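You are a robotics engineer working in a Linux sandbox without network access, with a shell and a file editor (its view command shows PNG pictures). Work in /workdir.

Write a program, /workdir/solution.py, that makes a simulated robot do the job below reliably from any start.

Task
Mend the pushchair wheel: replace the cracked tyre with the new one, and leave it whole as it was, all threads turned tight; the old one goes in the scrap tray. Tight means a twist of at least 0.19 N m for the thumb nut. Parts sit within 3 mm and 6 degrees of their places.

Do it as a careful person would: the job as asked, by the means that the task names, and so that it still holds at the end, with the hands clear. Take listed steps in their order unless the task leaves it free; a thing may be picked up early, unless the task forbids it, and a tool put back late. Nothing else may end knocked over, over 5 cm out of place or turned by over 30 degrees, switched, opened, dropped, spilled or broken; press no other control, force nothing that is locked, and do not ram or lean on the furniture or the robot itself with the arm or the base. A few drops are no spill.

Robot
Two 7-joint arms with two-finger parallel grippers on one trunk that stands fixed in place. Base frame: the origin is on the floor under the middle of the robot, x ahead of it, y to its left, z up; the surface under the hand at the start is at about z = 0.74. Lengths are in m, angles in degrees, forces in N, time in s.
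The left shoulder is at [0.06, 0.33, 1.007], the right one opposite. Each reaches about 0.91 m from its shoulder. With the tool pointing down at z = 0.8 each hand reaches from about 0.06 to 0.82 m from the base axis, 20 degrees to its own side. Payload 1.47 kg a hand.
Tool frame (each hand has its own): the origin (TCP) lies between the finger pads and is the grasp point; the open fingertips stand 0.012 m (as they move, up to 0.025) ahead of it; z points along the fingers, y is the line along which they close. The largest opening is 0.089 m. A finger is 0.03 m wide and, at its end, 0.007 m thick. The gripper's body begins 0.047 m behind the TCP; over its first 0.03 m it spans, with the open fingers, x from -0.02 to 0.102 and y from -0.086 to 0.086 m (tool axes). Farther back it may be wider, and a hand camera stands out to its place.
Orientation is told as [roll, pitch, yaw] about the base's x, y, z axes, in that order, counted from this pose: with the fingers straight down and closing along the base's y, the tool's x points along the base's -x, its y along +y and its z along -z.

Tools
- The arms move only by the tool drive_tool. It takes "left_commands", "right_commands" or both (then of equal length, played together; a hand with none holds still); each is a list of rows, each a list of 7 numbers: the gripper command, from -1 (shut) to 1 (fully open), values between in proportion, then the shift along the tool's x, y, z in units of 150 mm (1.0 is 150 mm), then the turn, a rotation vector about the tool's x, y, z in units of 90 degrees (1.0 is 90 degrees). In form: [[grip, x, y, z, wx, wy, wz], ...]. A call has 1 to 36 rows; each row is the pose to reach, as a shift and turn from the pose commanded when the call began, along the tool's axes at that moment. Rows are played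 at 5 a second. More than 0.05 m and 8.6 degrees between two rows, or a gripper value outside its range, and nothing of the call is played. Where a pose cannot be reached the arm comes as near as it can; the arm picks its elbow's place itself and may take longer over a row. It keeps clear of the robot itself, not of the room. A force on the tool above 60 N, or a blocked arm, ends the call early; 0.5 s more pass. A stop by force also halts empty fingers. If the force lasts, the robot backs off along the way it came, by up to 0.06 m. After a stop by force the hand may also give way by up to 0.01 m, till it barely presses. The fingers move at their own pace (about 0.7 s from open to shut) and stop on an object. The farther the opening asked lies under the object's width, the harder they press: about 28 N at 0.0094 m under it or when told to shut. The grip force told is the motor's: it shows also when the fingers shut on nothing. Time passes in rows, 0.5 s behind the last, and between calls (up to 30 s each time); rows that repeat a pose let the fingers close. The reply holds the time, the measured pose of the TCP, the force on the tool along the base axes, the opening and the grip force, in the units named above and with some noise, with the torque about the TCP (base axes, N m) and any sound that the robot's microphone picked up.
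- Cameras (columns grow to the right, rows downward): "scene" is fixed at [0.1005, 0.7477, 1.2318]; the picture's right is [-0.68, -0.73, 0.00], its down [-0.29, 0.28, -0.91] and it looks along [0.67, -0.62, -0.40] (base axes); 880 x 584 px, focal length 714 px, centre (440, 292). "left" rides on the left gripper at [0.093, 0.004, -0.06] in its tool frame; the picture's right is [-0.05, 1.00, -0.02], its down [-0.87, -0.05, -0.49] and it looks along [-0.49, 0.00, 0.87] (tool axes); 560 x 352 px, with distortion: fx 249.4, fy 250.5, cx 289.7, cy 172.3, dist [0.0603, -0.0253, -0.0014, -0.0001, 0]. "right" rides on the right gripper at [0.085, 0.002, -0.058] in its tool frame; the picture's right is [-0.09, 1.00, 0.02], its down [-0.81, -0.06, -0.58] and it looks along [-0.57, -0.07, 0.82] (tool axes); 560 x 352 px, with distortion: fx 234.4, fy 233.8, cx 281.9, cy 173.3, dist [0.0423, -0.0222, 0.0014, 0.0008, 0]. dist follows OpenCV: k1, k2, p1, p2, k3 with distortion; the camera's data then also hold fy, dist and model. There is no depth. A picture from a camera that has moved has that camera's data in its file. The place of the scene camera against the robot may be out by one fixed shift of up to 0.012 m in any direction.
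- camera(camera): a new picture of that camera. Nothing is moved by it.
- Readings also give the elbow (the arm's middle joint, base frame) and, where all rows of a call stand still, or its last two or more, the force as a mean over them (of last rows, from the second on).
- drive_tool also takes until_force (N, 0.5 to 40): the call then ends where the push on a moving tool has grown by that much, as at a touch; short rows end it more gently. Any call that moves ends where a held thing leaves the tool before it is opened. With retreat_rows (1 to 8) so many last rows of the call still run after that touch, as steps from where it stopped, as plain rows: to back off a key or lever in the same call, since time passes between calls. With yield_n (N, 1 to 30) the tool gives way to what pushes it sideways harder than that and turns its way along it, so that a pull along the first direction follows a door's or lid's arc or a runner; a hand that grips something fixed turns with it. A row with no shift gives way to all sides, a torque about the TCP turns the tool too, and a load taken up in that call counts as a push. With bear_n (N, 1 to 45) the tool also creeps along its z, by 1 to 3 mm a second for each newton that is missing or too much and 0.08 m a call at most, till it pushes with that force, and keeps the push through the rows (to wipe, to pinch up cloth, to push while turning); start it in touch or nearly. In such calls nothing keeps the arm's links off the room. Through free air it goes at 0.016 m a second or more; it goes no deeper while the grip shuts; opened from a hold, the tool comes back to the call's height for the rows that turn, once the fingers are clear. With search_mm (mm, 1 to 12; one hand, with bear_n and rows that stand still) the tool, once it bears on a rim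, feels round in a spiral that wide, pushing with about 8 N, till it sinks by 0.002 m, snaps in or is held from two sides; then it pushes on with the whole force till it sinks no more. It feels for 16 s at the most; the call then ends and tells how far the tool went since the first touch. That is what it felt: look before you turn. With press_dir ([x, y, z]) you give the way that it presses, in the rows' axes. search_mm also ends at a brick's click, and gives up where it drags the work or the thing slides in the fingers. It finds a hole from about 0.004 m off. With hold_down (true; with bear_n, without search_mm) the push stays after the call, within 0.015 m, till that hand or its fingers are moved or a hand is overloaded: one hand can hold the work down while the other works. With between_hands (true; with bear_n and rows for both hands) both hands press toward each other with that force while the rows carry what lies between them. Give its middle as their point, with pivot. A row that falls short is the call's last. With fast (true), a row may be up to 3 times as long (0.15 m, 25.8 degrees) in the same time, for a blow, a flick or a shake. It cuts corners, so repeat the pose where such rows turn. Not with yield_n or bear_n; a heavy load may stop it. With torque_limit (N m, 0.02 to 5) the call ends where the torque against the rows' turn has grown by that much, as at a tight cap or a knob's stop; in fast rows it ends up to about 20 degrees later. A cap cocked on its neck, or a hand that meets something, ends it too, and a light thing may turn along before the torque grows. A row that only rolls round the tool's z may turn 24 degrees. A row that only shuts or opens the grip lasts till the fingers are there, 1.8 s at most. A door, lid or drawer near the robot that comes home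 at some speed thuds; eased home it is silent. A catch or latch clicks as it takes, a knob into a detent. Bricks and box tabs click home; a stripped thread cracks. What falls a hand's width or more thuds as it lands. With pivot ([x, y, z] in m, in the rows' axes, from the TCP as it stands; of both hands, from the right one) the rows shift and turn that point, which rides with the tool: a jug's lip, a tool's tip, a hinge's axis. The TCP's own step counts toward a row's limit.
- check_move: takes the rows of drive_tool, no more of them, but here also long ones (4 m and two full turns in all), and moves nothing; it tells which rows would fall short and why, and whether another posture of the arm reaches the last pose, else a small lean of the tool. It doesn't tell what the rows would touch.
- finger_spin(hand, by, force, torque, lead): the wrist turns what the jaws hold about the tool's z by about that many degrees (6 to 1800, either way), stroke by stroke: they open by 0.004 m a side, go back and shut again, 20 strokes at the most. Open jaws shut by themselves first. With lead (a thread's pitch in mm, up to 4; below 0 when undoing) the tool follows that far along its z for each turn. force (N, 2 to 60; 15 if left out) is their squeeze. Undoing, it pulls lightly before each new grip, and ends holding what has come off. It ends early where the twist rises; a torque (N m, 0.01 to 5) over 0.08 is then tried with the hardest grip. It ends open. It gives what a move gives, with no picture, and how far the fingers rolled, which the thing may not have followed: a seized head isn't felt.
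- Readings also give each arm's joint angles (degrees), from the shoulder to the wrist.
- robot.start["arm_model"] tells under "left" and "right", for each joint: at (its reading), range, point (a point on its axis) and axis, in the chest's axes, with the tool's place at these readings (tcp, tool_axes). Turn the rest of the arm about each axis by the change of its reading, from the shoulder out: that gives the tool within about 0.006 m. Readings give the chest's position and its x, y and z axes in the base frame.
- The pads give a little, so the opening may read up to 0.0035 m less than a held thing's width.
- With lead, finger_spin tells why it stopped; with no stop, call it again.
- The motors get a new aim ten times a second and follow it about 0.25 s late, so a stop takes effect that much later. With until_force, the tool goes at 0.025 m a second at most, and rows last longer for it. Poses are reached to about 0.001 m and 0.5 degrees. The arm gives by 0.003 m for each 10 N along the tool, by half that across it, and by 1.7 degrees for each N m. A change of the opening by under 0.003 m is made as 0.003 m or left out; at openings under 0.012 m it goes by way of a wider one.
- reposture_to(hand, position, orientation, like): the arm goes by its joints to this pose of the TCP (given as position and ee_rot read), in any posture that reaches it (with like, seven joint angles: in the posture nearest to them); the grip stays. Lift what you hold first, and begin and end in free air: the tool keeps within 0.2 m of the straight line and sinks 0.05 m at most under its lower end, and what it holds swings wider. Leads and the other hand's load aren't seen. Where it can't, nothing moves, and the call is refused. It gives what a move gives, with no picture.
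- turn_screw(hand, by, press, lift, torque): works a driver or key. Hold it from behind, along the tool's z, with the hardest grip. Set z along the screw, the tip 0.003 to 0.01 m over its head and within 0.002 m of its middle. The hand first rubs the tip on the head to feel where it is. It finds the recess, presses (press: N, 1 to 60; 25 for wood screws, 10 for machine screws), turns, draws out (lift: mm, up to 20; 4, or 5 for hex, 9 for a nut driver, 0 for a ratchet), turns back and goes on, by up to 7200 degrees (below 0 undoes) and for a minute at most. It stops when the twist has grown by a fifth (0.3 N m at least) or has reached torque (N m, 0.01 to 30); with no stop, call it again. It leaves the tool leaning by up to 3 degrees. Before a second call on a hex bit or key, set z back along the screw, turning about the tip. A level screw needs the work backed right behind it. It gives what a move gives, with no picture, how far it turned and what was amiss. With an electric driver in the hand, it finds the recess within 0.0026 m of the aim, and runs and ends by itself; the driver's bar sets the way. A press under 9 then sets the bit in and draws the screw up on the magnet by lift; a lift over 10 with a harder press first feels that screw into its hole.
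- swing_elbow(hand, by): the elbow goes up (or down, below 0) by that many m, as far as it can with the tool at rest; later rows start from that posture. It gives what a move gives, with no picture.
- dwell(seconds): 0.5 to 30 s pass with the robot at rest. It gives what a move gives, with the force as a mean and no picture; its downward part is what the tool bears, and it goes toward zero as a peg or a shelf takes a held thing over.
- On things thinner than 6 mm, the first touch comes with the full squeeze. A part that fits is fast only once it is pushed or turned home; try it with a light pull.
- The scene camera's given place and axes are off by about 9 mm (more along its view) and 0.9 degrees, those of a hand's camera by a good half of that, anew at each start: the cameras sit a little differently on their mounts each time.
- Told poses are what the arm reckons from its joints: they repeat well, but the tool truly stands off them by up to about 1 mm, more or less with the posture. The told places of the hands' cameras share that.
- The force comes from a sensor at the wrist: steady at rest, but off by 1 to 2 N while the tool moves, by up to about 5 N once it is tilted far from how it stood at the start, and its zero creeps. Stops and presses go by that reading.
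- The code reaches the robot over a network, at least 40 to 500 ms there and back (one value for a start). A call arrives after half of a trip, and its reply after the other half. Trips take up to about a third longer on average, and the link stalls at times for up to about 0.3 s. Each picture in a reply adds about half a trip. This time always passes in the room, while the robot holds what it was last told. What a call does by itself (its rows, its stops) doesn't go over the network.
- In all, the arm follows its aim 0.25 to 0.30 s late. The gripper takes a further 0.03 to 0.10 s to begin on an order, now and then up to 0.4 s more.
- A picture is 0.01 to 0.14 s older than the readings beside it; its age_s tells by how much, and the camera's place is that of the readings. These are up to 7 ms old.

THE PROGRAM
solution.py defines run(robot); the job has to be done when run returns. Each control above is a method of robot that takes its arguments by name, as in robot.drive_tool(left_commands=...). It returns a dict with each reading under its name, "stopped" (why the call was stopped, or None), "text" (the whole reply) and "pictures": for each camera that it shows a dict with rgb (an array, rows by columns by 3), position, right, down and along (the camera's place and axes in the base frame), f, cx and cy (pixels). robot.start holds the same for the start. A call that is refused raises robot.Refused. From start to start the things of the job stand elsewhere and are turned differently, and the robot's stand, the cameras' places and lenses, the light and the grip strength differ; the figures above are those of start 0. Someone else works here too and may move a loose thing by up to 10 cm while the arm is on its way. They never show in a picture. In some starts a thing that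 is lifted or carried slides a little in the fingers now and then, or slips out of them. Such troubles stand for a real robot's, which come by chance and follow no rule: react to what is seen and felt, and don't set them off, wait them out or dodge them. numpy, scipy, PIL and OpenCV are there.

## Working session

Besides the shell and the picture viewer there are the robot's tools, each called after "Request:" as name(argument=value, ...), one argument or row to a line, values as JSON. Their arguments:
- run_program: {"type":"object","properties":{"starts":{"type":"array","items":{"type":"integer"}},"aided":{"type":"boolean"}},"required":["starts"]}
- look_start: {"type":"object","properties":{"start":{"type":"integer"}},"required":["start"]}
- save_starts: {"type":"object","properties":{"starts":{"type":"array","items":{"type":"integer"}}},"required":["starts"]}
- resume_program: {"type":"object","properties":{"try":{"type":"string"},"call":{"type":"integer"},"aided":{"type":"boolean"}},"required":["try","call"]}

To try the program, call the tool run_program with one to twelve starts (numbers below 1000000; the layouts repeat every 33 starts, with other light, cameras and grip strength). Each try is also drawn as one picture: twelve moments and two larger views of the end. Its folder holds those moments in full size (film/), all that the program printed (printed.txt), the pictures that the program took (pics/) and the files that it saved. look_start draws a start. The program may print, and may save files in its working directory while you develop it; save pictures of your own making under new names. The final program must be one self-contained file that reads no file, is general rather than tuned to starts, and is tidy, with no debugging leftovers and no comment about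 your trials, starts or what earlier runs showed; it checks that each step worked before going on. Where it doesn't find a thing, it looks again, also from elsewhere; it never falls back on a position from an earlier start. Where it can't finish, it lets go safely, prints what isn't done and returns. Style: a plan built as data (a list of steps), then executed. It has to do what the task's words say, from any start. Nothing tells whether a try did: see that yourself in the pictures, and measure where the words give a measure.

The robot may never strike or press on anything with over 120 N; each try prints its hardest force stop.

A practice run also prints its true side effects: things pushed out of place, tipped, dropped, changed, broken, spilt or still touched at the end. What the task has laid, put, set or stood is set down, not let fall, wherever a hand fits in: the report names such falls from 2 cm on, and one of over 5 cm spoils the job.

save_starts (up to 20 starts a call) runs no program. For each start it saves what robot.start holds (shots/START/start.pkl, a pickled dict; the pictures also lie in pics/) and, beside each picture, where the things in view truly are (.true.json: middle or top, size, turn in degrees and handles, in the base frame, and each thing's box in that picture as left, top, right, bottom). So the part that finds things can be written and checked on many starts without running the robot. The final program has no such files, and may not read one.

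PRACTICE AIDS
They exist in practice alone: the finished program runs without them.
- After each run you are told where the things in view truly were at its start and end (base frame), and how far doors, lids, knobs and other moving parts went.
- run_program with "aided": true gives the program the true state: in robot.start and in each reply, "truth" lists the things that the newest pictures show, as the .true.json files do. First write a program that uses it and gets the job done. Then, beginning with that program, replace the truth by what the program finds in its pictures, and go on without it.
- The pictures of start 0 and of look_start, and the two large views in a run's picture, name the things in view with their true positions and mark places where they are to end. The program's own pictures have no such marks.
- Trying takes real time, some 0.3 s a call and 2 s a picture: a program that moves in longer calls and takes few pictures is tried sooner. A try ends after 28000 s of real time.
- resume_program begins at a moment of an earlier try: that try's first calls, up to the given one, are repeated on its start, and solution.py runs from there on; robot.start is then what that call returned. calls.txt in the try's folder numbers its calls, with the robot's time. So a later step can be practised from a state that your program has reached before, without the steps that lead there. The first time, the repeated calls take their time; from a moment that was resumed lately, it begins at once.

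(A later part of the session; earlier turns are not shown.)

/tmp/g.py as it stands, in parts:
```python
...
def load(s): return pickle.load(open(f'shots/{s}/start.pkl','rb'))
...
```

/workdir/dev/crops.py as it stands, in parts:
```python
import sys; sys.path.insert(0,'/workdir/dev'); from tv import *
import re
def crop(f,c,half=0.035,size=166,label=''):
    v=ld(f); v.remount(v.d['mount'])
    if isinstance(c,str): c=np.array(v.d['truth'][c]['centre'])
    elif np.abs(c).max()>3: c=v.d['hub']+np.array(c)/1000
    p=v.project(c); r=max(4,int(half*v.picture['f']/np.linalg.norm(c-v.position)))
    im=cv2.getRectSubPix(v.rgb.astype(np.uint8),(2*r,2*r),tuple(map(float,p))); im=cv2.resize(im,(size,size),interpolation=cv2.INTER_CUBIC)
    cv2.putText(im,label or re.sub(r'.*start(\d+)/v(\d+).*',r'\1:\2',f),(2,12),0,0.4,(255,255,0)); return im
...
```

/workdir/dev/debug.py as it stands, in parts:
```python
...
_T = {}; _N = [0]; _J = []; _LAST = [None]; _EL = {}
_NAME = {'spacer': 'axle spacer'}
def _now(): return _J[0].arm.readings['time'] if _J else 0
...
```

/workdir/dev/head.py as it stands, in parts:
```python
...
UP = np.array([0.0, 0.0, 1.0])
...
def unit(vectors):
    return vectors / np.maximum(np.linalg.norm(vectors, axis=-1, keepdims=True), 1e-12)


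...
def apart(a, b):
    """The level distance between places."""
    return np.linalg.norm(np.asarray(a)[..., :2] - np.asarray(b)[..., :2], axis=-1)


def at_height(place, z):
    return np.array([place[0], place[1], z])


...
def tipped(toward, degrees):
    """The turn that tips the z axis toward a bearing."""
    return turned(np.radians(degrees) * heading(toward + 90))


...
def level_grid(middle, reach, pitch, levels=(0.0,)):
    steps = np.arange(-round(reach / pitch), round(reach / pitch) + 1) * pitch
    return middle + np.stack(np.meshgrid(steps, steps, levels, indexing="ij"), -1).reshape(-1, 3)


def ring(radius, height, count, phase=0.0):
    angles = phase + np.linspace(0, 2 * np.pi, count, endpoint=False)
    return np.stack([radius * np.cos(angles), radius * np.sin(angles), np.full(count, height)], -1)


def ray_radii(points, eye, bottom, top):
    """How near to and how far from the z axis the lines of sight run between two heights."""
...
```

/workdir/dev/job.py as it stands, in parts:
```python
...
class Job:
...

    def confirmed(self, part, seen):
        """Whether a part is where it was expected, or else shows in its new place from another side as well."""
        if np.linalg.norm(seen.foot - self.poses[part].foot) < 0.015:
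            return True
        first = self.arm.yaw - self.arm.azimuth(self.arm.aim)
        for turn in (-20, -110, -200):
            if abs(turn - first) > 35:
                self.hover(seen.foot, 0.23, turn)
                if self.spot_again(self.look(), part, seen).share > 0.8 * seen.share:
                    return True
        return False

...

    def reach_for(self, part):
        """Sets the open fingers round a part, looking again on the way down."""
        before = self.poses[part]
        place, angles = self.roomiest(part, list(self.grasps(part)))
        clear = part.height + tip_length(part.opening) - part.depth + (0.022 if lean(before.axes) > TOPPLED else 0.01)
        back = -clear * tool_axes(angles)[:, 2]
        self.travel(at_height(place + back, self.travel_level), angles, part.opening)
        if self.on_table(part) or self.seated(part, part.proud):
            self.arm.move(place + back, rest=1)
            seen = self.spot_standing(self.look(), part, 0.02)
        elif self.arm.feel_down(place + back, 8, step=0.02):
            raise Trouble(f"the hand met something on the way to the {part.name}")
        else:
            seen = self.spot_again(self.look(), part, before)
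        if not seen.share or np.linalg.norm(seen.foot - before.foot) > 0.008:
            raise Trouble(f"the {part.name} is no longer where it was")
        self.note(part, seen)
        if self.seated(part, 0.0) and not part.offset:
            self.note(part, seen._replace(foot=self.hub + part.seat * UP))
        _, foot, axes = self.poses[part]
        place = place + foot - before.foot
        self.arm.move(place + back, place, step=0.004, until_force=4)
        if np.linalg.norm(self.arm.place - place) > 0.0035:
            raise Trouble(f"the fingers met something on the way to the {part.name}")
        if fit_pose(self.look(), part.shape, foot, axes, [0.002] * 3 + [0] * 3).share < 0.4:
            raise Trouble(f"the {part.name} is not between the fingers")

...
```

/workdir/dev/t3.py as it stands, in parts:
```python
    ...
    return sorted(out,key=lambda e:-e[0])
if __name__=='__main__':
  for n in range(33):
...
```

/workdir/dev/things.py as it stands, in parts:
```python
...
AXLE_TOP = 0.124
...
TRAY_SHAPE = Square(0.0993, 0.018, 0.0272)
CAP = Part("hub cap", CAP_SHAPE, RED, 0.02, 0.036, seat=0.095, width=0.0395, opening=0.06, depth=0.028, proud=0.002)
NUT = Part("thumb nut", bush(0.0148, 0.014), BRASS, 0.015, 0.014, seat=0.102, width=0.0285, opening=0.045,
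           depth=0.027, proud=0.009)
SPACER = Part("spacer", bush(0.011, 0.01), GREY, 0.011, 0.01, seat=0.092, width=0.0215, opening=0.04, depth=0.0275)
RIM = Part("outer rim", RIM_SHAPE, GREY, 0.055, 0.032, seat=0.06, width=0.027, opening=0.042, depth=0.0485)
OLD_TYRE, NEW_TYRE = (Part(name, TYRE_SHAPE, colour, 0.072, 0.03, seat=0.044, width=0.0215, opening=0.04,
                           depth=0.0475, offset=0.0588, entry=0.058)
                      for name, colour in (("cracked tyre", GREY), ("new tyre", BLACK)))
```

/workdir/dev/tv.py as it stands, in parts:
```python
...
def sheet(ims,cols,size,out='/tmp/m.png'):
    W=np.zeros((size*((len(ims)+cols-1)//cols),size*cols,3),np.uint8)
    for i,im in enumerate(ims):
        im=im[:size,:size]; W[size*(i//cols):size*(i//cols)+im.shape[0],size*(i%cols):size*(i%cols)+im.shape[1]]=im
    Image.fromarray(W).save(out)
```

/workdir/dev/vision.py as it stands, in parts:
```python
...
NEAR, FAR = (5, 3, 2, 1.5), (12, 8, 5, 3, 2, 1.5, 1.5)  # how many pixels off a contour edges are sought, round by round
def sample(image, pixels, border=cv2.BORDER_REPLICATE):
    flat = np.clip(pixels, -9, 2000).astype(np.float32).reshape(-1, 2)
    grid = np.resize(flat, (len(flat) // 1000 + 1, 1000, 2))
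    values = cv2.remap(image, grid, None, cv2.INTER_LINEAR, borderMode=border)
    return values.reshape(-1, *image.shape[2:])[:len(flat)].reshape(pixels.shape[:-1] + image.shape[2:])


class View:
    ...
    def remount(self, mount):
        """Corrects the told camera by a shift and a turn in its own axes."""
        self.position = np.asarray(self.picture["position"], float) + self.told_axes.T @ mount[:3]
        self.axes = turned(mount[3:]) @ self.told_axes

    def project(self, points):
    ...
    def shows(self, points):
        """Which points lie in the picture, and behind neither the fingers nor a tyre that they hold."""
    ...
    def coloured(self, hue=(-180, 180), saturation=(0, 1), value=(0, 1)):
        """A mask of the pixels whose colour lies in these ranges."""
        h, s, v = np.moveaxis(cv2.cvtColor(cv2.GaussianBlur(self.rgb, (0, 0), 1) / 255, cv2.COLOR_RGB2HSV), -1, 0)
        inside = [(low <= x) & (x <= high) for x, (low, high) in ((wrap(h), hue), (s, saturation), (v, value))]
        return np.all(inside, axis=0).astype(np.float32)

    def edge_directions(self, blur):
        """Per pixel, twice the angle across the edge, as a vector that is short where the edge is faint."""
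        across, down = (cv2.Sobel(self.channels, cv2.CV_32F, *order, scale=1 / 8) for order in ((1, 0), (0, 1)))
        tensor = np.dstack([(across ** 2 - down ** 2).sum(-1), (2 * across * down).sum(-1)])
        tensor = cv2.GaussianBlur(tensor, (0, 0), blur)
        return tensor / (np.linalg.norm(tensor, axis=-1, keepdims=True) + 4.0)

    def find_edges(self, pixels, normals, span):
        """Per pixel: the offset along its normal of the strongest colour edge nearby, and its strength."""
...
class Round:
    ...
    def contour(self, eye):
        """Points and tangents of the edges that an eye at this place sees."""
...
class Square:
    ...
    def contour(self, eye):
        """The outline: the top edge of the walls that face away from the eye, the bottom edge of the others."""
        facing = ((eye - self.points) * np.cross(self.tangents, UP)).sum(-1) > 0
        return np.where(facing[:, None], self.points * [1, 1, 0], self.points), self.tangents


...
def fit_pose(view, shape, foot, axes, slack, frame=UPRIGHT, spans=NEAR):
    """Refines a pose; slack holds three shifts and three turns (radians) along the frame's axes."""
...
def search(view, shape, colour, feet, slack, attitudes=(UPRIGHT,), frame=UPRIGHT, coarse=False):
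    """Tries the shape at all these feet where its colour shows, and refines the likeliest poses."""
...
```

View /tmp/m.png

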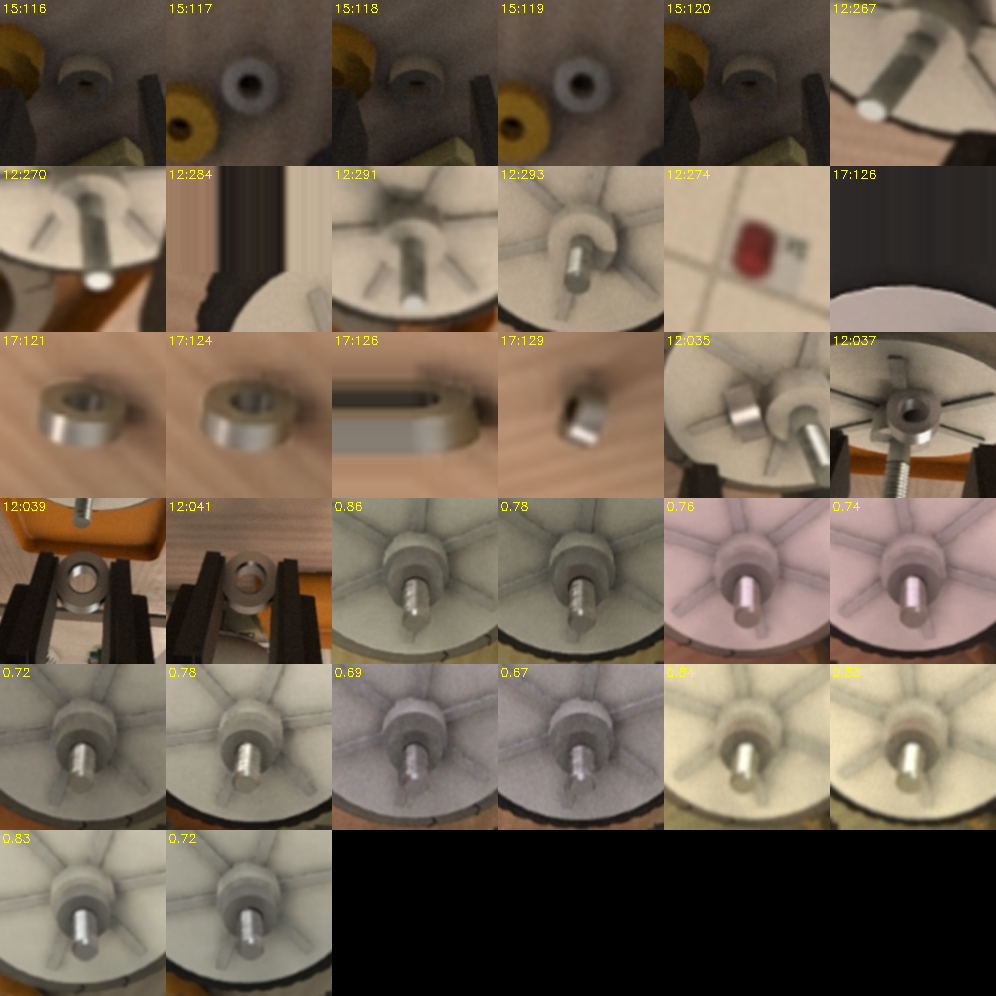

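```bash
cd /workdir; nproc; free -g | head -2; cat > dev/cands.py <<'E'
"""collect true and false candidate poses from logged pictures"""
import os; os.environ['OMP_NUM_THREADS']=os.environ['OPENBLAS_NUM_THREADS']='1'
import sys; sys.path.insert(0,'/workdir/dev'); import tv; from tv import *
from multiprocessing import Pool
cv2.setNumThreads(1)
NM={'spacer':'axle spacer'}
tv.best_of=lambda s: sorted(s,key=lambda x:-x.share)
def work(f):
    v=ld(f); d=v.d; v.remount(d['mount']); hub=d['hub']; out=[]
    if d['hold']: return out
    def ground(m,r):
        feet=level_grid(at_height(m,hub[2]),r,0.002)
        return feet[ray_radii(feet-hub,v.position-hub,0,0.06)[0]>0.055]
    L=[tipped(t,90) for t in range(0,360,15)]
    for p in (CAP,NUT,SPACER):
        n=NM.get(p.name,p.name); t=d['truth'].get(n)
        if not t: continue
        c=np.array(t['centre']); h=c[2]-hub[2]; tilt=min(t['tilt'],180-t['tilt']); onax=apart(c,hub)<0.004
        ax=replace(p.shape,drums=[*p.shape.drums,(0.0056,0,AXLE_TOP-p.seat)])
        def axle(): return search(v,ax,p.colour,hub+np.arange(p.seat-0.002,p.entry+0.004,0.001)[:,None]*UP,[0.0003,0.0003,0.005,0.01,0.01,0])
        covered=onax and any(apart(d['truth'][q]['centre'],hub)<0.004 for q in {'hub cap':[],'thumb nut':['hub cap'],'spacer':['hub cap','thumb nut']}[p.name] if q in d['truth'])
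        if n in d['now'] and not covered and v.shows(c[None])[0]:
            if onax: k,s='axle',axle()
            elif tilt<3 and h<p.height/2+0.003: k,s='stand',search(v,p.shape,{},level_grid(at_height(c,hub[2]),0.002,0.001),[0.005,0.005,0.0003,0,0,0])
            elif tilt>80 and h<p.radius+0.003: k,s='lie',sorted([x for a in L for x in search(v,p.shape,{},level_grid(c-p.height/2*a[:,2],0.002,0.001),[0.005,0.005,0.0005,0,0,0.2],[a])],key=lambda x:-x.share)
            else: s=[]
            if s: out.append((f,p.name,k,True,tuple(s[0])))
        if 'locate' in f and hash(f)%2 or 'confirmed' in f and hash(f)%4==0:
            g=ground(d['place'],0.3); g=g[apart(g,c)>0.05]
            R=[('stand',search(v,p.shape,p.colour,g,[0.005,0.005,0.0003,0,0,0])),('lie',search(v,p.shape,p.colour,g+p.radius*UP,[0.005,0.005,0.0005,0,0,0.2],L))]
            if apart(c,hub)>0.09:
                w=level_grid(hub,0.066,0.0015,(0.078,)); w=w[apart(w,hub)>0.02]
                R+=[('top',search(v,p.shape,p.colour,w+p.radius*UP,[0.005,0.005,0.002]+[0.15]*3,L[::2])),('top',search(v,p.shape,p.colour,w,[0.005,0.005,0.002]+[0.15]*3)),('axle',axle())]
            out+=[(f,p.name,k,False,tuple(x)) for k,s in R for x in s if x.share>0.35]
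    return out
if __name__=='__main__':
    fs=[f for r in sys.argv[2:] for f in sorted(glob.glob('/workdir/runs/%s/v*.pkl'%r)) if any(k in f for k in ('locate','confirmed','reach_for','follow'))]
    with Pool(os.cpu_count()) as P: R=[x for o in P.imap_unordered(work,fs,4) for x in o]
    pickle.dump(R,open(sys.argv[1],'wb')); print(len(fs),len(R))
E
time PYTHONHASHSEED=0 python3 dev/cands.py /tmp/c1.pkl '019*' '020*'
```

```text
2
               total        used        free      shared  buff/cache   available
Mem:               3           0           2           0           0           3
Still running in the background as job /tmp/bash_jobs.1000/c11df09f5844 (pid 2520).
```

```bash
cd /workdir; ls runs/0{19,20}*/v*locate* | wc -l; ls runs/0{19,20}*/v*confirmed* | wc -l; ps aux | grep cands | head; df -h /workdir | tail -1; du -sh runs
```

```text
641
318
agent     2754  0.0  0.0   4320  2664 ?        S    08:47   0:00 grep cands
/dev/vda        252G  4.2G   78G   6% /
2.7G	runs
```

```bash
cd /workdir; F='swing\|lift the hand\|== '; dev/lg 020_start18 "DROP cracked" 16 170 | grep -v "$F"; echo; dev/lg 020_start19 "DROP thumb" 14 170| grep -v "$F"; echo; dev/lg 020_start20 "DROP cracked" 34 190| grep -v "$F"; echo; dev/lg 020_start17 "DROP new" 26 210| grep -v "$F"; cat /tmp/bash_jobs.1000/c11df09f5844/stdout
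```

```text
[ 587] DROP cracked tyre [ -77.3 -127.2 137.9]
[ 588] drive_tool [] ['heard: thud'] p [-167.2 -160.9 185.6] yaw -101 F [0.3 0.2 0.1] gap 33.5
[ 590] TROUBLE dropped on purpose ['scrap', 'take', 'park', 'set_down', 'carry', 'travel']
[ 594] v071 tray True 0.92 [ 20.9 -223.6 0. ] [2.6 1.4]
[ 596] v072 spot_standing cracked tyre False 0.00 true [ -79.7 -118.9 32.3] tilt 16 
[ 596] v072 spot_fallen cracked tyre True 0.97 [ -76.6 -120.8 18.5] lean 17.1 err [0.2 1.4 0.6] tilt 16 yaw -99.0 
[ 600] v073 spot_again cracked tyre True 0.91 [ -76.7 -120.9 18.1] lean 16.3 err [0.3 1.3 0.3] tilt 16 yaw -99.0 
[ 630] TROUBLE the hand's camera does not show the work clearly ['scrap', 'take', 'pick_with', 'calibrate']
[ 642] v080 tray True 0.92 [ 20.8 -223.4 0. ] [2.5 1.6]
[ 645] v081 spot_standing cracked tyre False 0.00 true [ -79.7 -118.9 32.3] tilt 16 

[ 356] DROP thumb nut [-27. 0.8 157.9]
[ 358] TROUBLE dropped on purpose ['set_aside', 'park', 'set_down', 'carry', 'travel']
[ 362] v025 spot_standing thumb nut False 0.00 true [-34.8 1.4 85.1] tilt 0 
[ 362] v025 spot_fallen thumb nut True 0.95 [-35.7 2.7 81.2] lean 0.9 err [-0.8 1.4 3. ] tilt 0 yaw 148.0 (2s)
[ 367] v026 spot_again thumb nut True 0.93 [-35.5 1.3 80.8] lean 0.7 err [-0.7 -0. 2.7] tilt 0 yaw 148.0 
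[ 367] roomiest thumb nut [-35.7 2.7 108.2] [ -0. 0. -70.]
[ 374] feel True rel [ 0.7 -0.2 11.2] h 140.4 F [-0.2 -0.2 0.6] gap 44.8
[ 374] TROUBLE the hand met something on the way to the thumb nut ['set_aside', 'take', 'pick_with', 'pick', 'reach_for']
[ 377] v027 spot_standing thumb nut False 0.00 true [-34.8 1.4 85.1] tilt 0 
[ 377] v027 spot_fallen thumb nut True 0.93 [-34.7 1. 77.6] lean 0.7 err [ 0.1 -0.5 -0.5] tilt 0 yaw 148.0 (2s)

[ 570] DROP cracked tyre [-17.4 -16. 138.9]
[ 573] TROUBLE dropped on purpose ['scrap', 'take', 'park', 'set_down', 'carry', 'travel']
[ 577] v059 tray True 0.79 [ -32.1 -204.7 0. ] [ 1.4 -3.5]
[ 580] v060 spot_standing cracked tyre False 0.00 true [-20.5 -11.2 58.6] tilt 41 
[ 580] v060 spot_fallen cracked tyre True 0.81 [-12. -7.2 47. ] lean 40.4 err [ 0.2 -1. -0.2] tilt 41 yaw -87.0 
[ 584] v061 spot_again cracked tyre True 0.79 [-12. -6.7 47.1] lean 40.4 err [ 0.1 -0.4 -0.1] tilt 41 yaw -87.0 
[ 584] roomiest cracked tyre [ 7.6 -53.5 103.4] [ -24.4 -33.3 -266.9]
[ 588] drive_tool [] ['left hand out of reach, approached as far as the arm can: row 11 (row 11: the arm is stretched; short by 0.002 m and 5.0 degrees)'] p [ -9.4 -21.4 218.4] yaw -40 F [-0
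[ 588] TROUBLE the left arm did not arrive: the place is out of reach ['scrap', 'take', 'pick_with', 'pick', 'reach_for', 'travel']
[ 592] v062 tray True 0.79 [ -31.7 -204.2 0. ] [ 1.8 -2.9]
[ 596] v063 spot_standing cracked tyre False 0.00 true [-20.5 -11.2 58.6] tilt 41 
[ 596] v063 spot_fallen cracked tyre False 0.00 true [-20.5 -11.2 58.6] tilt 41 
[ 600] v064 spot_standing cracked tyre False 0.00 true [-20.5 -11.2 58.6] tilt 41 
[ 600] v064 spot_fallen cracked tyre True 0.67 [-12.3 -6.5 46.7] lean 40.0 err [-0.1 -0. -0.4] tilt 41 yaw -87.0 
[ 600] roomiest cracked tyre [ 7.1 -52. 103.8] [ -24.7 -32.5 -267. ]
[ 605] drive_tool [] ['left hand out of reach, approached as far as the arm can: row 14 (row 14: the arm is stretched; short by 0.002 m and 5.0 degrees)'] p [ -8.5 20. 185.9] yaw -34 F [-0.3
[ 605] TROUBLE the left arm did not arrive: the place is out of reach ['scrap', 'take', 'pick_with', 'pick', 'reach_for', 'travel']
[ 609] v065 tray True 0.80 [ -31.8 -203. 0. ] [ 1.7 -1.7]
[ 613] v066 spot_standing cracked tyre False 0.00 true [-20.5 -11.2 58.6] tilt 41 
[ 613] v066 spot_fallen cracked tyre False 0.00 true [-20.5 -11.2 58.6] tilt 41 
[ 617] v067 spot_standing cracked tyre False 0.00 true [-20.5 -11.2 58.6] tilt 41 
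[ 617] v067 spot_fallen cracked tyre True 0.69 [-12.6 -6.5 46.9] lean 40.0 err [-0.4 -0. -0.2] tilt 41 yaw -87.0 
[ 617] roomiest cracked tyre [-43.1 33.4 103.4] [ 24. -33. -352.5]
[ 626] drive_tool [] ['left hand out of reach, approached as far as the arm can: row 5 (row 5: the arm is stretched; short by 0.002 m and 7.0 degrees)'] p [-34.8 43.3 182.7] yaw -175 F [-0.2
[ 626] TROUBLE the left arm did not arrive: the place is out of reach ['scrap', 'take', 'pick_with', 'pick', 'reach_for', 'travel']
[ 632] v068 tray True 0.99 [ -34.5 -201.3 0. ] [-1. -0.1]

[ 665] DROP new tyre [ 1.2 30.6 138.4]
[ 668] TROUBLE dropped on purpose ['mount', 'put_on', 'carry', 'travel']
[ 671] v087 spot_standing new tyre False 0.00 true [-4.6 23.3 57.9] tilt 41 
[ 671] v087 spot_fallen new tyre True 0.84 [-3.1 13.8 46. ] lean 40.4 err [-0.4 -0. -0.4] tilt 41 yaw -38.0 
[ 674] v088 spot_again new tyre True 0.82 [-2.7 13.9 45.4] lean 40.3 err [-0. 0.1 -1. ] tilt 41 yaw -38.0 
[ 674] roomiest new tyre [-51. 8.9 104.3] [-26.3 -31.8 -18.2]
[ 681] feel False rel [ 0.1 -0.3 -0.4] h 116.9 F [ 0.6 -1.4 0.6] gap 40.0
[ 681] v089 spot_again new tyre True 0.75 [-2.5 13.5 46.6] lean 40.3 err [ 0.2 -0.3 0.2] tilt 41 yaw -38.0 
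[ 684] v090 between new tyre 0.73
[ 691] v091 hold new tyre False 0.14/0.18 [ 0.1 58.8 48. ] lean [0.5 0.3] gap 16.5 err [4.8 0.8 4.3] tilt 15 yaw -57.0
[ 691] roomiest new tyre [-57.6 -13.6 91.6] [ 0.5 -0.3 -56.9]
[ 695] v092 hold new tyre False 0.12/0.19 [ 0.1 58.8 48. ] lean [0.5 0.3] gap 16.5 err [ 4.1 -4.1 3.5] tilt 41 yaw -82.0
[ 695] roomiest new tyre [-64.6 176.7 47.6] [ 0.5 -0.3 -56.7]
[ 699] v093 hold new tyre False 0.13/0.15 [ 0.1 58.8 48. ] lean [0.5 0.3] gap 16.5 err [ 5.3 -2.8 3.3] tilt 41 yaw -62.0
[ 701] v094 hold new tyre False 0.07/0.16 [ 0.1 58.8 48. ] lean [0.5 0.3] gap 16.1 err [ 4.1 -2.3 2.3] tilt 41 yaw -61.0
[ 704] feel True rel [ 0. 0.1 49. ] h 84.6 F [0.2 0.2 0. ] gap 15.6
[ 708] v095 spot_standing new tyre True 0.74 [-29.8 235.3 -0. ] lean 0.0 err [-0.2 0. 0.1] tilt 0 yaw -60.0 
[ 712] v096 spot_again new tyre True 0.84 [-28.9 235. -1.9] lean 0.9 err [ 0.5 -0.2 -1.8] tilt 0 yaw -60.0 
[ 712] TROUBLE the new tyre sat askew in the fingers ['mount', 'put_on']
[ 717] v097 spot_standing new tyre True 0.84 [-29.2 234.6 -0.4] lean 0.0 err [ 0.4 -0.8 -0.2] tilt 0 yaw -60.0 
2
               total        used        free      shared  buff/cache   available
Mem:               3           0           2           0           0           3
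```

```bash
cd /workdir; cat /tmp/bash_jobs.1000/c11df09f5844/stdout | tail -1; cp /tmp/c1.pkl dev/c1.pkl; cat > dev/feat.py <<'E'
import sys; sys.path.insert(0,'/workdir/dev'); from tv import *
import collections
R=pickle.load(open('/workdir/dev/c1.pkl','rb')); by=collections.defaultdict(list)
for r in R: by[r[0]].append(r)
P={p.name:p for p in (CAP,NUT,SPACER)}; out=[]
for f,rs in by.items():
    v=ld(f); v.remount(v.d['mount']); D=v.edge_directions(0.8); masks={}
    for _,n,k,true,(share,foot,axes) in rs:
        p=P[n]; shape=replace(p.shape,drums=[*p.shape.drums,(0.0056,0,AXLE_TOP-p.seat)]) if k=='axle' else p.shape
        pts,tan=shape.contour((v.position-foot)@axes); seen=v.shows(foot+pts@axes.T)
        if seen.sum()<5: continue
        pts,tan=pts[seen],tan[seen]; px=v.project(foot+pts@axes.T)
        nr=unit(v.project(foot+(pts+1e-4*tan)@axes.T)-px)@[[0,1],[-1,0]]
        off,st=v.find_edges(px,nr,1.5); x,y=nr.T
        ag=(unit(sample(D,px+off[:,None]*nr))*np.stack([x*x-y*y,2*x*y],-1)).sum(-1)
        if n not in masks: masks[n]=v.coloured(**p.colour)
        out.append(dict(f=f,n=n,k=k,true=true,share=share,foot=foot,axes=axes,vis=seen.mean(),ppm=v.picture['f']/np.linalg.norm(v.position-foot),off=off,st=st,ag=ag,light=sample(v.channels,px)[:,0],pts=pts,elev=unit(v.position-foot)[2]))
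pickle.dump(out,open('/tmp/feat.pkl','wb'))
E
time python3 dev/feat.py; cat > dev/rep.py <<'E'
import pickle,numpy as np
O=pickle.load(open('/tmp/feat.pkl','rb'))
def rep(fn,cond=lambda o:True,names=('spacer','thumb nut','hub cap')):
    for n in names:
        for k in ('stand','lie','top','axle'):
            T=np.array([fn(o) for o in O if o['n']==n and o['k']==k and o['true'] and cond(o)] or [np.nan]); Fa=np.array([fn(o) for o in O if o['n']==n and o['k']==k and not o['true'] and cond(o)] or [np.nan])
            print('%-9s %-5s T%4d'%(n,k,len(T)),*['%.2f'%x for x in np.percentile(T,[0,2,10,50])],' F%5d'%len(Fa),*['%.2f'%x for x in np.percentile(Fa,[50,90,99,100])])
def B(ag=0.7,st=2.5): return lambda o: np.mean((np.abs(o['off'])<max(0.9,0.0006*o['ppm']))&(o['st']>st)&(o['ag']>ag))
E
cd dev; python3 -c "
from rep import *
c=lambda o:o['vis']>0.85 and o['ppm']>600
rep(lambda o:o['share'],c);print(); rep(B(0.7,1.5),c)"
```

```text
1442 6499
spacer    stand T 186 0.24 0.36 0.59 0.90  F  372 0.43 0.57 0.62 0.66
spacer    lie   T  75 0.71 0.73 0.76 0.86  F  241 0.65 0.79 0.89 0.91
spacer    top   T   1 nan nan nan nan  F  758 0.53 0.69 0.91 0.98
spacer    axle  T  96 0.32 0.43 0.55 0.73  F   33 0.40 0.46 0.48 0.48
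thumb nut stand T 334 0.67 0.75 0.83 0.95  F  252 0.40 0.49 0.53 0.56
thumb nut lie   T  23 0.78 0.80 0.85 0.94  F  300 0.56 0.71 0.80 0.88
thumb nut top   T   1 nan nan nan nan  F  663 0.46 0.64 0.77 0.82
thumb nut axle  T 171 0.43 0.75 0.81 0.90  F    1 nan nan nan nan
hub cap   stand T 413 0.40 0.52 0.81 0.95  F   87 0.39 0.45 0.50 0.51
hub cap   lie   T  38 0.65 0.67 0.73 0.85  F  258 0.42 0.52 0.59 0.65
hub cap   top   T   1 nan nan nan nan  F  104 0.41 0.50 0.56 0.56
hub cap   axle  T  71 0.78 0.79 0.81 0.91  F    1 nan nan nan nan

spacer    stand T 186 0.17 0.29 0.69 0.87  F  372 0.29 0.36 0.45 0.50
spacer    lie   T  75 0.36 0.41 0.46 0.61  F  241 0.60 0.76 0.85 0.88
spacer    top   T   1 nan nan nan nan  F  758 0.47 0.64 0.80 0.89
spacer    axle  T  96 0.27 0.32 0.49 0.67  F   33 0.28 0.38 0.43 0.45
thumb nut stand T 334 0.58 0.64 0.80 0.93  F  252 0.25 0.35 0.43 0.45
thumb nut lie   T  23 0.51 0.57 0.65 0.82  F  300 0.48 0.64 0.74 0.80
thumb nut top   T   1 nan nan nan nan  F  663 0.37 0.59 0.73 0.76
thumb nut axle  T 171 0.37 0.72 0.78 0.88  F    1 nan nan nan nan
hub cap   stand T 413 0.31 0.48 0.75 0.94  F   87 0.32 0.42 0.52 0.52
hub cap   lie   T  38 0.50 0.50 0.60 0.80  F  258 0.33 0.42 0.49 0.56
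hub cap   top   T   1 nan nan nan nan  F  104 0.28 0.39 0.48 0.55
hub cap   axle  T  71 0.72 0.74 0.80 0.90  F    1 nan nan nan nan
real	0m29.492s
user	0m27.954s
sys	0m1.961s
```

```bash
cd /workdir/dev; sed -i 's/pts=pts,elev/pts=pts,nr=nr,facing=abs(unit(v.position-foot)@axes[:,2]),elev/' feat.py; python3 feat.py; cat >> rep.py <<'E'
import scipy.linalg as sl
def C(ag=0.7,st=2.5):
    def f(o):
        h=(np.abs(o['off'])<max(0.9,0.0006*o['ppm']))&(o['st']>st)&(o['ag']>ag); n=o['nr']
        return sl.eigvalsh(n[h].T@n[h],n.T@n+1e-6*np.eye(2))[0]
    return f
E
python3 -c "
from rep import *
N=('spacer','thumb nut')
c=lambda o:o['vis']>0.85 and o['ppm']>600 and o['facing']>0.35
rep(lambda o:o['share'],c,N);print(); rep(B(0.5,1.5),c,N);print(); rep(C(0.5,1.5),c,N)
for o in sorted([o for o in O if o['true'] and c(o)],key=B(0.5,1.5))[:24]: print(o['f'][14:-4],o['n'][:5],o['k'],'%.2f %.2f'%(o['share'],B(0.5,1.5)(o)),end=' | ')
"
```

```text
spacer    stand T 185 0.24 0.36 0.59 0.90  F  372 0.43 0.57 0.62 0.66
spacer    lie   T  52 0.74 0.74 0.77 0.90  F    8 0.53 0.58 0.63 0.64
spacer    top   T   1 nan nan nan nan  F  212 0.43 0.53 0.66 0.79
spacer    axle  T  96 0.32 0.43 0.55 0.73  F   33 0.40 0.46 0.48 0.48
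thumb nut stand T 332 0.67 0.75 0.83 0.95  F  252 0.40 0.49 0.53 0.56
thumb nut lie   T  13 0.85 0.86 0.91 0.96  F    1 nan nan nan nan
thumb nut top   T   1 nan nan nan nan  F  148 0.40 0.49 0.58 0.62
thumb nut axle  T 170 0.43 0.75 0.81 0.90  F    1 nan nan nan nan

spacer    stand T 185 0.20 0.31 0.71 0.89  F  372 0.34 0.43 0.49 0.52
spacer    lie   T  52 0.53 0.56 0.61 0.70  F    8 0.50 0.55 0.57 0.58
spacer    top   T   1 nan nan nan nan  F  212 0.36 0.47 0.60 0.74
spacer    axle  T  96 0.28 0.40 0.53 0.74  F   33 0.33 0.41 0.44 0.45
thumb nut stand T 332 0.60 0.66 0.82 0.94  F  252 0.31 0.38 0.50 0.53
thumb nut lie   T  13 0.82 0.83 0.86 0.93  F    1 nan nan nan nan
thumb nut top   T   1 nan nan nan nan  F  148 0.31 0.39 0.48 0.51
thumb nut axle  T 170 0.44 0.72 0.82 0.91  F    1 nan nan nan nan

spacer    stand T 185 0.10 0.16 0.63 0.83  F  372 0.26 0.36 0.43 0.46
spacer    lie   T  52 0.38 0.41 0.45 0.63  F    8 0.35 0.47 0.49 0.49
spacer    top   T   1 nan nan nan nan  F  212 0.28 0.41 0.50 0.65
spacer    axle  T  96 0.18 0.28 0.46 0.65  F   33 0.16 0.26 0.31 0.32
thumb nut stand T 332 0.50 0.59 0.76 0.90  F  252 0.21 0.30 0.47 0.49
thumb nut lie   T  13 0.75 0.76 0.82 0.89  F    1 nan nan nan nan
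thumb nut top   T   1 nan nan nan nan  F  148 0.22 0.31 0.42 0.43
thumb nut axle  T 170 0.21 0.66 0.74 0.87  F    1 nan nan nan nan
020_start14/v063_locate space stand 0.24 0.20 | 020_start14/v119_locate space stand 0.34 0.24 | 020_start14/v052_locate space axle 0.32 0.28 | 020_start14/v126_locate space stand 0.32 0.30 | 020_start14/v148_locate space stand 0.37 0.30 | 020_start14/v127_confirmed space stand 0.45 0.32 | 020_start14/v113_locate space stand 0.34 0.33 | 020_start15/v034_locate space axle 0.42 0.35 | 020_start14/v144_locate space stand 0.38 0.35 | 020_start18/v016_confirmed hub c stand 0.40 0.36 | 020_start18/v011_locate hub c stand 0.47 0.39 | 020_start14/v045_locate space axle 0.43 0.40 | 020_start20/v036_locate space axle 0.47 0.40 | 020_start18/v020_locate hub c stand 0.42 0.41 | 020_start16/v112_confirmed space axle 0.57 0.42 | 020_start14/v132_confirmed space stand 0.53 0.43 | 020_start20/v037_confirmed space axle 0.53 0.43 | 020_start18/v024_confirmed hub c stand 0.51 0.44 | 020_start14/v122_confirmed space stand 0.52 0.44 | 020_start18/v013_confirmed hub c stand 0.45 0.44 | 020_start15/v019_confirmed thumb axle 0.43 0.44 | 020_start14/v137_confirmed space stand 0.60 0.45 | 020_start20/v013_confirmed thumb axle 0.47 0.46 | 020_start14/v129_confirmed space stand 0.52 0.46 | 
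```

```bash
cd /workdir; cat > /tmp/a.py <<'E'
import sys; sys.path.insert(0,'dev'); from crops import *
S='axle spacer'
ims=[crop(F('020_start14',n),S) for n in (63,119,126,127,52,45)]+[crop(F('020_start15',34),S),crop(F('020_start20',36),S),crop(F('020_start16',112),S)]
ims+=[crop(F('020_start18',n),'hub cap') for n in (16,11,20)]
sheet(ims,6,166)
E
python3 /tmp/a.py
```

```text
(no output)
```

View /tmp/m.png

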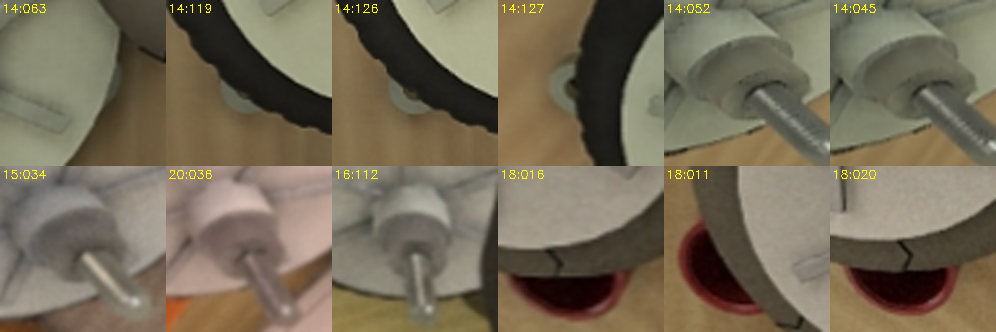

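```bash
cd /workdir/dev; cat > feat2.py <<'E'
import sys; sys.path.insert(0,'/workdir/dev'); from tv import *
P={p.name:p for p in (CAP,NUT,SPACER,RIM,OLD_TYRE,NEW_TYRE)}; out=[]; NM={'spacer':'axle spacer'}
def add(v,f,n,k,shape,s,true=True):
    share,foot,axes=s
    pts,tan=shape.contour((v.position-foot)@axes); seen=v.shows(foot+pts@axes.T)
    if seen.mean()<0.3: return
    pts,tan=pts[seen],tan[seen]; px=v.project(foot+pts@axes.T)
    nr=unit(v.project(foot+(pts+1e-4*tan)@axes.T)-px)@[[0,1],[-1,0]]
    off,st=v.find_edges(px,nr,1.5); x,y=nr.T
    ag=(unit(sample(v.edge_directions(0.8),px+off[:,None]*nr))*np.stack([x*x-y*y,2*x*y],-1)).sum(-1)
    out.append(dict(f=f,n=n,k=k,true=true,share=share,vis=seen.mean(),ppm=v.picture['f']/np.linalg.norm(v.position-foot),off=off,st=st,ag=ag))
for f in [f for r in sys.argv[1:] for f in sorted(glob.glob('/workdir/runs/%s/v*.pkl'%r))[:125]]:
    v=ld(f); d=v.d; v.remount(d['mount'])
    if not d['mount'].any(): continue
    if d['hold'] and 'check' in f:
        n,foot,axes=d['hold']; p=P[n]
        slack = [0.004, 0.001, 0.004, 0.1, 0.1, 0] if p.offset else [0.0007, 0.0002, 0.004, 0.01, 0.04, 0]
        s=fit_pose(v,p.shape,d['place']+d['axes']@foot,d['axes']@axes,slack,d['axes'],FAR)
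        if np.linalg.norm(s.foot+p.height/2*s.axes[:,2]-d['truth'][NM.get(n,n)]['centre'])<0.003: add(v,f,n,'hold',p.shape,s)
    elif not d['hold'] and ('locate.' in f or 'reach' in f):
        n=min(d['poses'],key=lambda n:abs(apart(d['poses'][n][1],d['place'])-(P[n].offset if 'reach' in f else 0))-0.01*d['poses'][n][1][2]-0.0002*(n=='hub cap')); p=P[n]; _,foot,axes=d['poses'][n]
        t=d['truth'].get(NM.get(n,n))
        if t and np.linalg.norm(foot+p.height/2*axes[:,2]-t['centre'])<0.004:
            k='locate' if 'locate' in f else 'between' if d['place'][2]-foot[2]<p.depth+0.004 else 'close'
            add(v,f,n,k+('A' if foot[2]>d['z0']+0.03 else ''),p.shape,fit_pose(v,p.shape,foot,axes,[0.002]*3+[0]*3))
    if 'tray' in f and d['tray'] and not d['hold']: add(v,f,'tray','',TRAY_SHAPE,fit_pose(v,TRAY_SHAPE,*d['tray'][1:],[0.01,0.01,0.001,0,0,0.1]))
pickle.dump(out,open('/tmp/feat2.pkl','wb'))
E
time python3 feat2.py '019*' '020*'; python3 -c "
from rep import *
O2=pickle.load(open('/tmp/feat2.pkl','rb'))
for key in sorted({(o['n'],o['k']) for o in O2}):
    S=[o for o in O2 if (o['n'],o['k'])==key]
    print('%-12s %-8s %3d'%(*key,len(S)),*[' '.join('%.2f'%x for x in np.percentile([fn(o) for o in S],[0,10,50]))+' |' for fn in (lambda o:o['share'],B(0.3,1.5),B(0.3,1.0))])
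c=lambda o:o['vis']>0.85 and o['ppm']>600 and o['facing']>0.3
rep(B(0.3,1.5),c);rep(B(0.3,1.0),c,('spacer',))
"
```

```text
cracked tyre between    1 0.62 0.62 0.62 | 0.64 0.64 0.64 | 0.65 0.65 0.65 |
cracked tyre betweenA   2 0.59 0.59 0.61 | 0.64 0.64 0.65 | 0.64 0.64 0.65 |
cracked tyre close      1 0.64 0.64 0.64 | 0.69 0.69 0.69 | 0.71 0.71 0.71 |
cracked tyre closeA     2 0.60 0.61 0.63 | 0.59 0.60 0.61 | 0.60 0.60 0.62 |
cracked tyre hold       7 0.73 0.74 0.78 | 0.73 0.74 0.76 | 0.74 0.74 0.76 |
cracked tyre locate     3 0.83 0.85 0.96 | 0.84 0.86 0.96 | 0.84 0.87 0.96 |
cracked tyre locateA    2 0.80 0.80 0.81 | 0.78 0.78 0.80 | 0.78 0.78 0.80 |
hub cap      between    1 0.91 0.91 0.91 | 0.91 0.91 0.91 | 0.91 0.91 0.91 |
hub cap      betweenA   3 0.78 0.79 0.83 | 0.80 0.80 0.81 | 0.80 0.80 0.81 |
hub cap      close      1 0.98 0.98 0.98 | 0.98 0.98 0.98 | 0.98 0.98 0.98 |
hub cap      closeA     3 0.86 0.87 0.91 | 0.87 0.88 0.91 | 0.87 0.88 0.92 |
hub cap      hold      10 0.50 0.64 0.76 | 0.48 0.63 0.71 | 0.48 0.67 0.73 |
hub cap      locate     3 0.95 0.95 0.95 | 0.95 0.95 0.96 | 0.95 0.95 0.96 |
hub cap      locateA    5 0.92 0.92 0.93 | 0.93 0.93 0.94 | 0.93 0.93 0.96 |
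new tyre     between    3 0.66 0.67 0.67 | 0.70 0.70 0.71 | 0.71 0.71 0.72 |
new tyre     close      3 0.72 0.73 0.75 | 0.78 0.78 0.79 | 0.79 0.79 0.81 |
new tyre     hold       7 0.70 0.70 0.74 | 0.71 0.74 0.77 | 0.71 0.74 0.78 |
new tyre     locate     3 0.86 0.86 0.86 | 0.88 0.88 0.89 | 0.89 0.89 0.89 |
new tyre     locateA    2 0.69 0.69 0.71 | 0.68 0.68 0.70 | 0.68 0.68 0.70 |
outer rim    between    2 0.79 0.80 0.81 | 0.79 0.80 0.82 | 0.81 0.81 0.84 |
outer rim    betweenA   3 0.57 0.60 0.72 | 0.56 0.59 0.70 | 0.57 0.59 0.71 |
outer rim    close      2 0.74 0.75 0.79 | 0.76 0.77 0.82 | 0.77 0.78 0.82 |
outer rim    closeA     4 0.66 0.66 0.69 | 0.61 0.62 0.65 | 0.61 0.62 0.65 |
outer rim    hold      12 0.74 0.81 0.85 | 0.72 0.80 0.83 | 0.77 0.80 0.83 |
outer rim    locate     4 0.97 0.98 0.98 | 0.98 0.98 0.98 | 0.98 0.98 0.98 |
outer rim    locateA    4 0.82 0.83 0.86 | 0.81 0.81 0.82 | 0.81 0.81 0.82 |
spacer       between    1 0.94 0.94 0.94 | 0.96 0.96 0.96 | 0.96 0.96 0.96 |
spacer       betweenA   4 0.84 0.84 0.85 | 0.72 0.73 0.74 | 0.73 0.74 0.75 |
spacer       close      1 0.94 0.94 0.94 | 0.96 0.96 0.96 | 0.96 0.96 0.96 |
spacer       closeA     4 0.71 0.72 0.78 | 0.65 0.66 0.72 | 0.66 0.67 0.72 |
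spacer       hold      10 0.93 0.94 0.97 | 0.89 0.90 0.94 | 0.89 0.90 0.94 |
spacer       locate     3 0.91 0.93 0.98 | 0.93 0.93 0.97 | 0.93 0.93 0.97 |
spacer       locateA    4 0.54 0.55 0.55 | 0.46 0.46 0.49 | 0.47 0.47 0.52 |
thumb nut    between    1 0.99 0.99 0.99 | 0.99 0.99 0.99 | 0.99 0.99 0.99 |
thumb nut    betweenA   3 0.79 0.80 0.85 | 0.78 0.79 0.82 | 0.78 0.79 0.82 |
thumb nut    close      1 0.99 0.99 0.99 | 0.99 0.99 0.99 | 0.99 0.99 0.99 |
thumb nut    closeA     3 0.84 0.84 0.87 | 0.82 0.82 0.85 | 0.82 0.82 0.85 |
thumb nut    hold      10 0.96 0.97 0.99 | 0.93 0.96 0.98 | 0.93 0.96 0.98 |
thumb nut    locate     3 0.92 0.93 0.94 | 0.92 0.93 0.94 | 0.92 0.93 0.94 |
thumb nut    locateA    4 0.80 0.80 0.81 | 0.80 0.80 0.83 | 0.80 0.80 0.83 |
tray                    5 0.64 0.69 0.84 | 0.64 0.69 0.84 | 0.65 0.69 0.84 |
spacer    stand T 186 0.21 0.33 0.73 0.90  F  372 0.37 0.47 0.52 0.55
spacer    lie   T  54 0.59 0.60 0.63 0.73  F    9 0.50 0.55 0.59 0.59
spacer    top   T   1 nan nan nan nan  F  215 0.39 0.49 0.61 0.76
spacer    axle  T  96 0.33 0.43 0.55 0.77  F   33 0.34 0.43 0.45 0.45
thumb nut stand T 333 0.62 0.66 0.82 0.94  F  252 0.34 0.42 0.54 0.57
thumb nut lie   T  13 0.82 0.84 0.89 0.93  F    1 nan nan nan nan
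thumb nut top   T   1 nan nan nan nan  F  155 0.35 0.43 0.49 0.54
thumb nut axle  T 170 0.46 0.72 0.83 0.91  F    1 nan nan nan nan
hub cap   stand T 410 0.37 0.51 0.79 0.95  F   87 0.37 0.47 0.58 0.64
hub cap   lie   T  26 0.73 0.74 0.79 0.92  F   96 0.37 0.46 0.49 0.51
hub cap   top   T   1 nan nan nan nan  F   73 0.35 0.43 0.57 0.57
hub cap   axle  T  71 0.78 0.79 0.82 0.92  F    1 nan nan nan nan
spacer    stand T 186 0.21 0.33 0.73 0.90  F  372 0.39 0.48 0.53 0.64
spacer    lie   T  54 0.59 0.60 0.63 0.73  F    9 0.50 0.55 0.59 0.59
spacer    top   T   1 nan nan nan nan  F  215 0.40 0.50 0.61 0.76
spacer    axle  T  96 0.33 0.43 0.55 0.78  F   33 0.34 0.45 0.47 0.48
real	0m4.137s
user	0m4.213s
sys	0m0.076s
```

```bash
cd /workdir/dev; cat > /tmp/a.py <<'E'
import sys; sys.path.insert(0,'/workdir/dev'); from tv import *
import collections
O=pickle.load(open('/tmp/feat.pkl','rb')); R=collections.defaultdict(list)
for o in O:
    if o['n']=='spacer' and o['k']=='axle' and o['ppm']>600 and o['vis']>0.85:
        v=ld(o['f']); v.remount(v.d['mount']); hub=v.d['hub']
        if apart(v.d['truth']['outer rim']['centre'],hub)>0.01: continue
        def val(r,h):
            p=ring(r,h,40); p=p[ray_radii(p,v.position-hub,0,0.124)[0]>0.0065]; return np.median(sample(v.channels,v.project(hub+p))[:,0])
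        R[o['f'].split('/')[-2],o['true']].append(val(0.0085,0.102)/val(0.035,0.078))
for k in sorted(R): print(k[0][9:],'T' if k[1] else 'F',len(R[k]),*['%.2f'%x for x in np.percentile(R[k],[0,50,100])],end=' | ')
E
python3 /tmp/a.py
```

```text
0 T 4 0.64 0.71 0.87 | 1 T 4 0.52 0.60 0.86 | 10 T 4 0.50 0.59 0.78 | 11 T 4 0.52 0.61 0.83 | 21 T 4 0.54 0.60 0.75 | 3 T 5 0.63 0.78 0.97 | 5 T 4 0.51 0.55 0.69 | 9 F 1 0.88 0.88 0.88 | 9 T 5 0.63 0.79 0.91 | 12 F 9 0.67 0.89 0.94 | 12 T 5 0.56 0.66 0.75 | 14 T 19 0.56 0.69 1.04 | 15 T 5 0.55 0.66 0.89 | 16 F 1 0.81 0.81 0.81 | 16 T 9 0.51 0.72 0.84 | 17 F 18 0.73 0.83 0.90 | 17 T 5 0.68 0.80 1.03 | 18 F 1 0.74 0.74 0.74 | 18 T 4 0.55 0.67 0.85 | 19 T 10 0.68 0.69 0.78 | 20 T 5 0.60 0.71 0.86 | 
```

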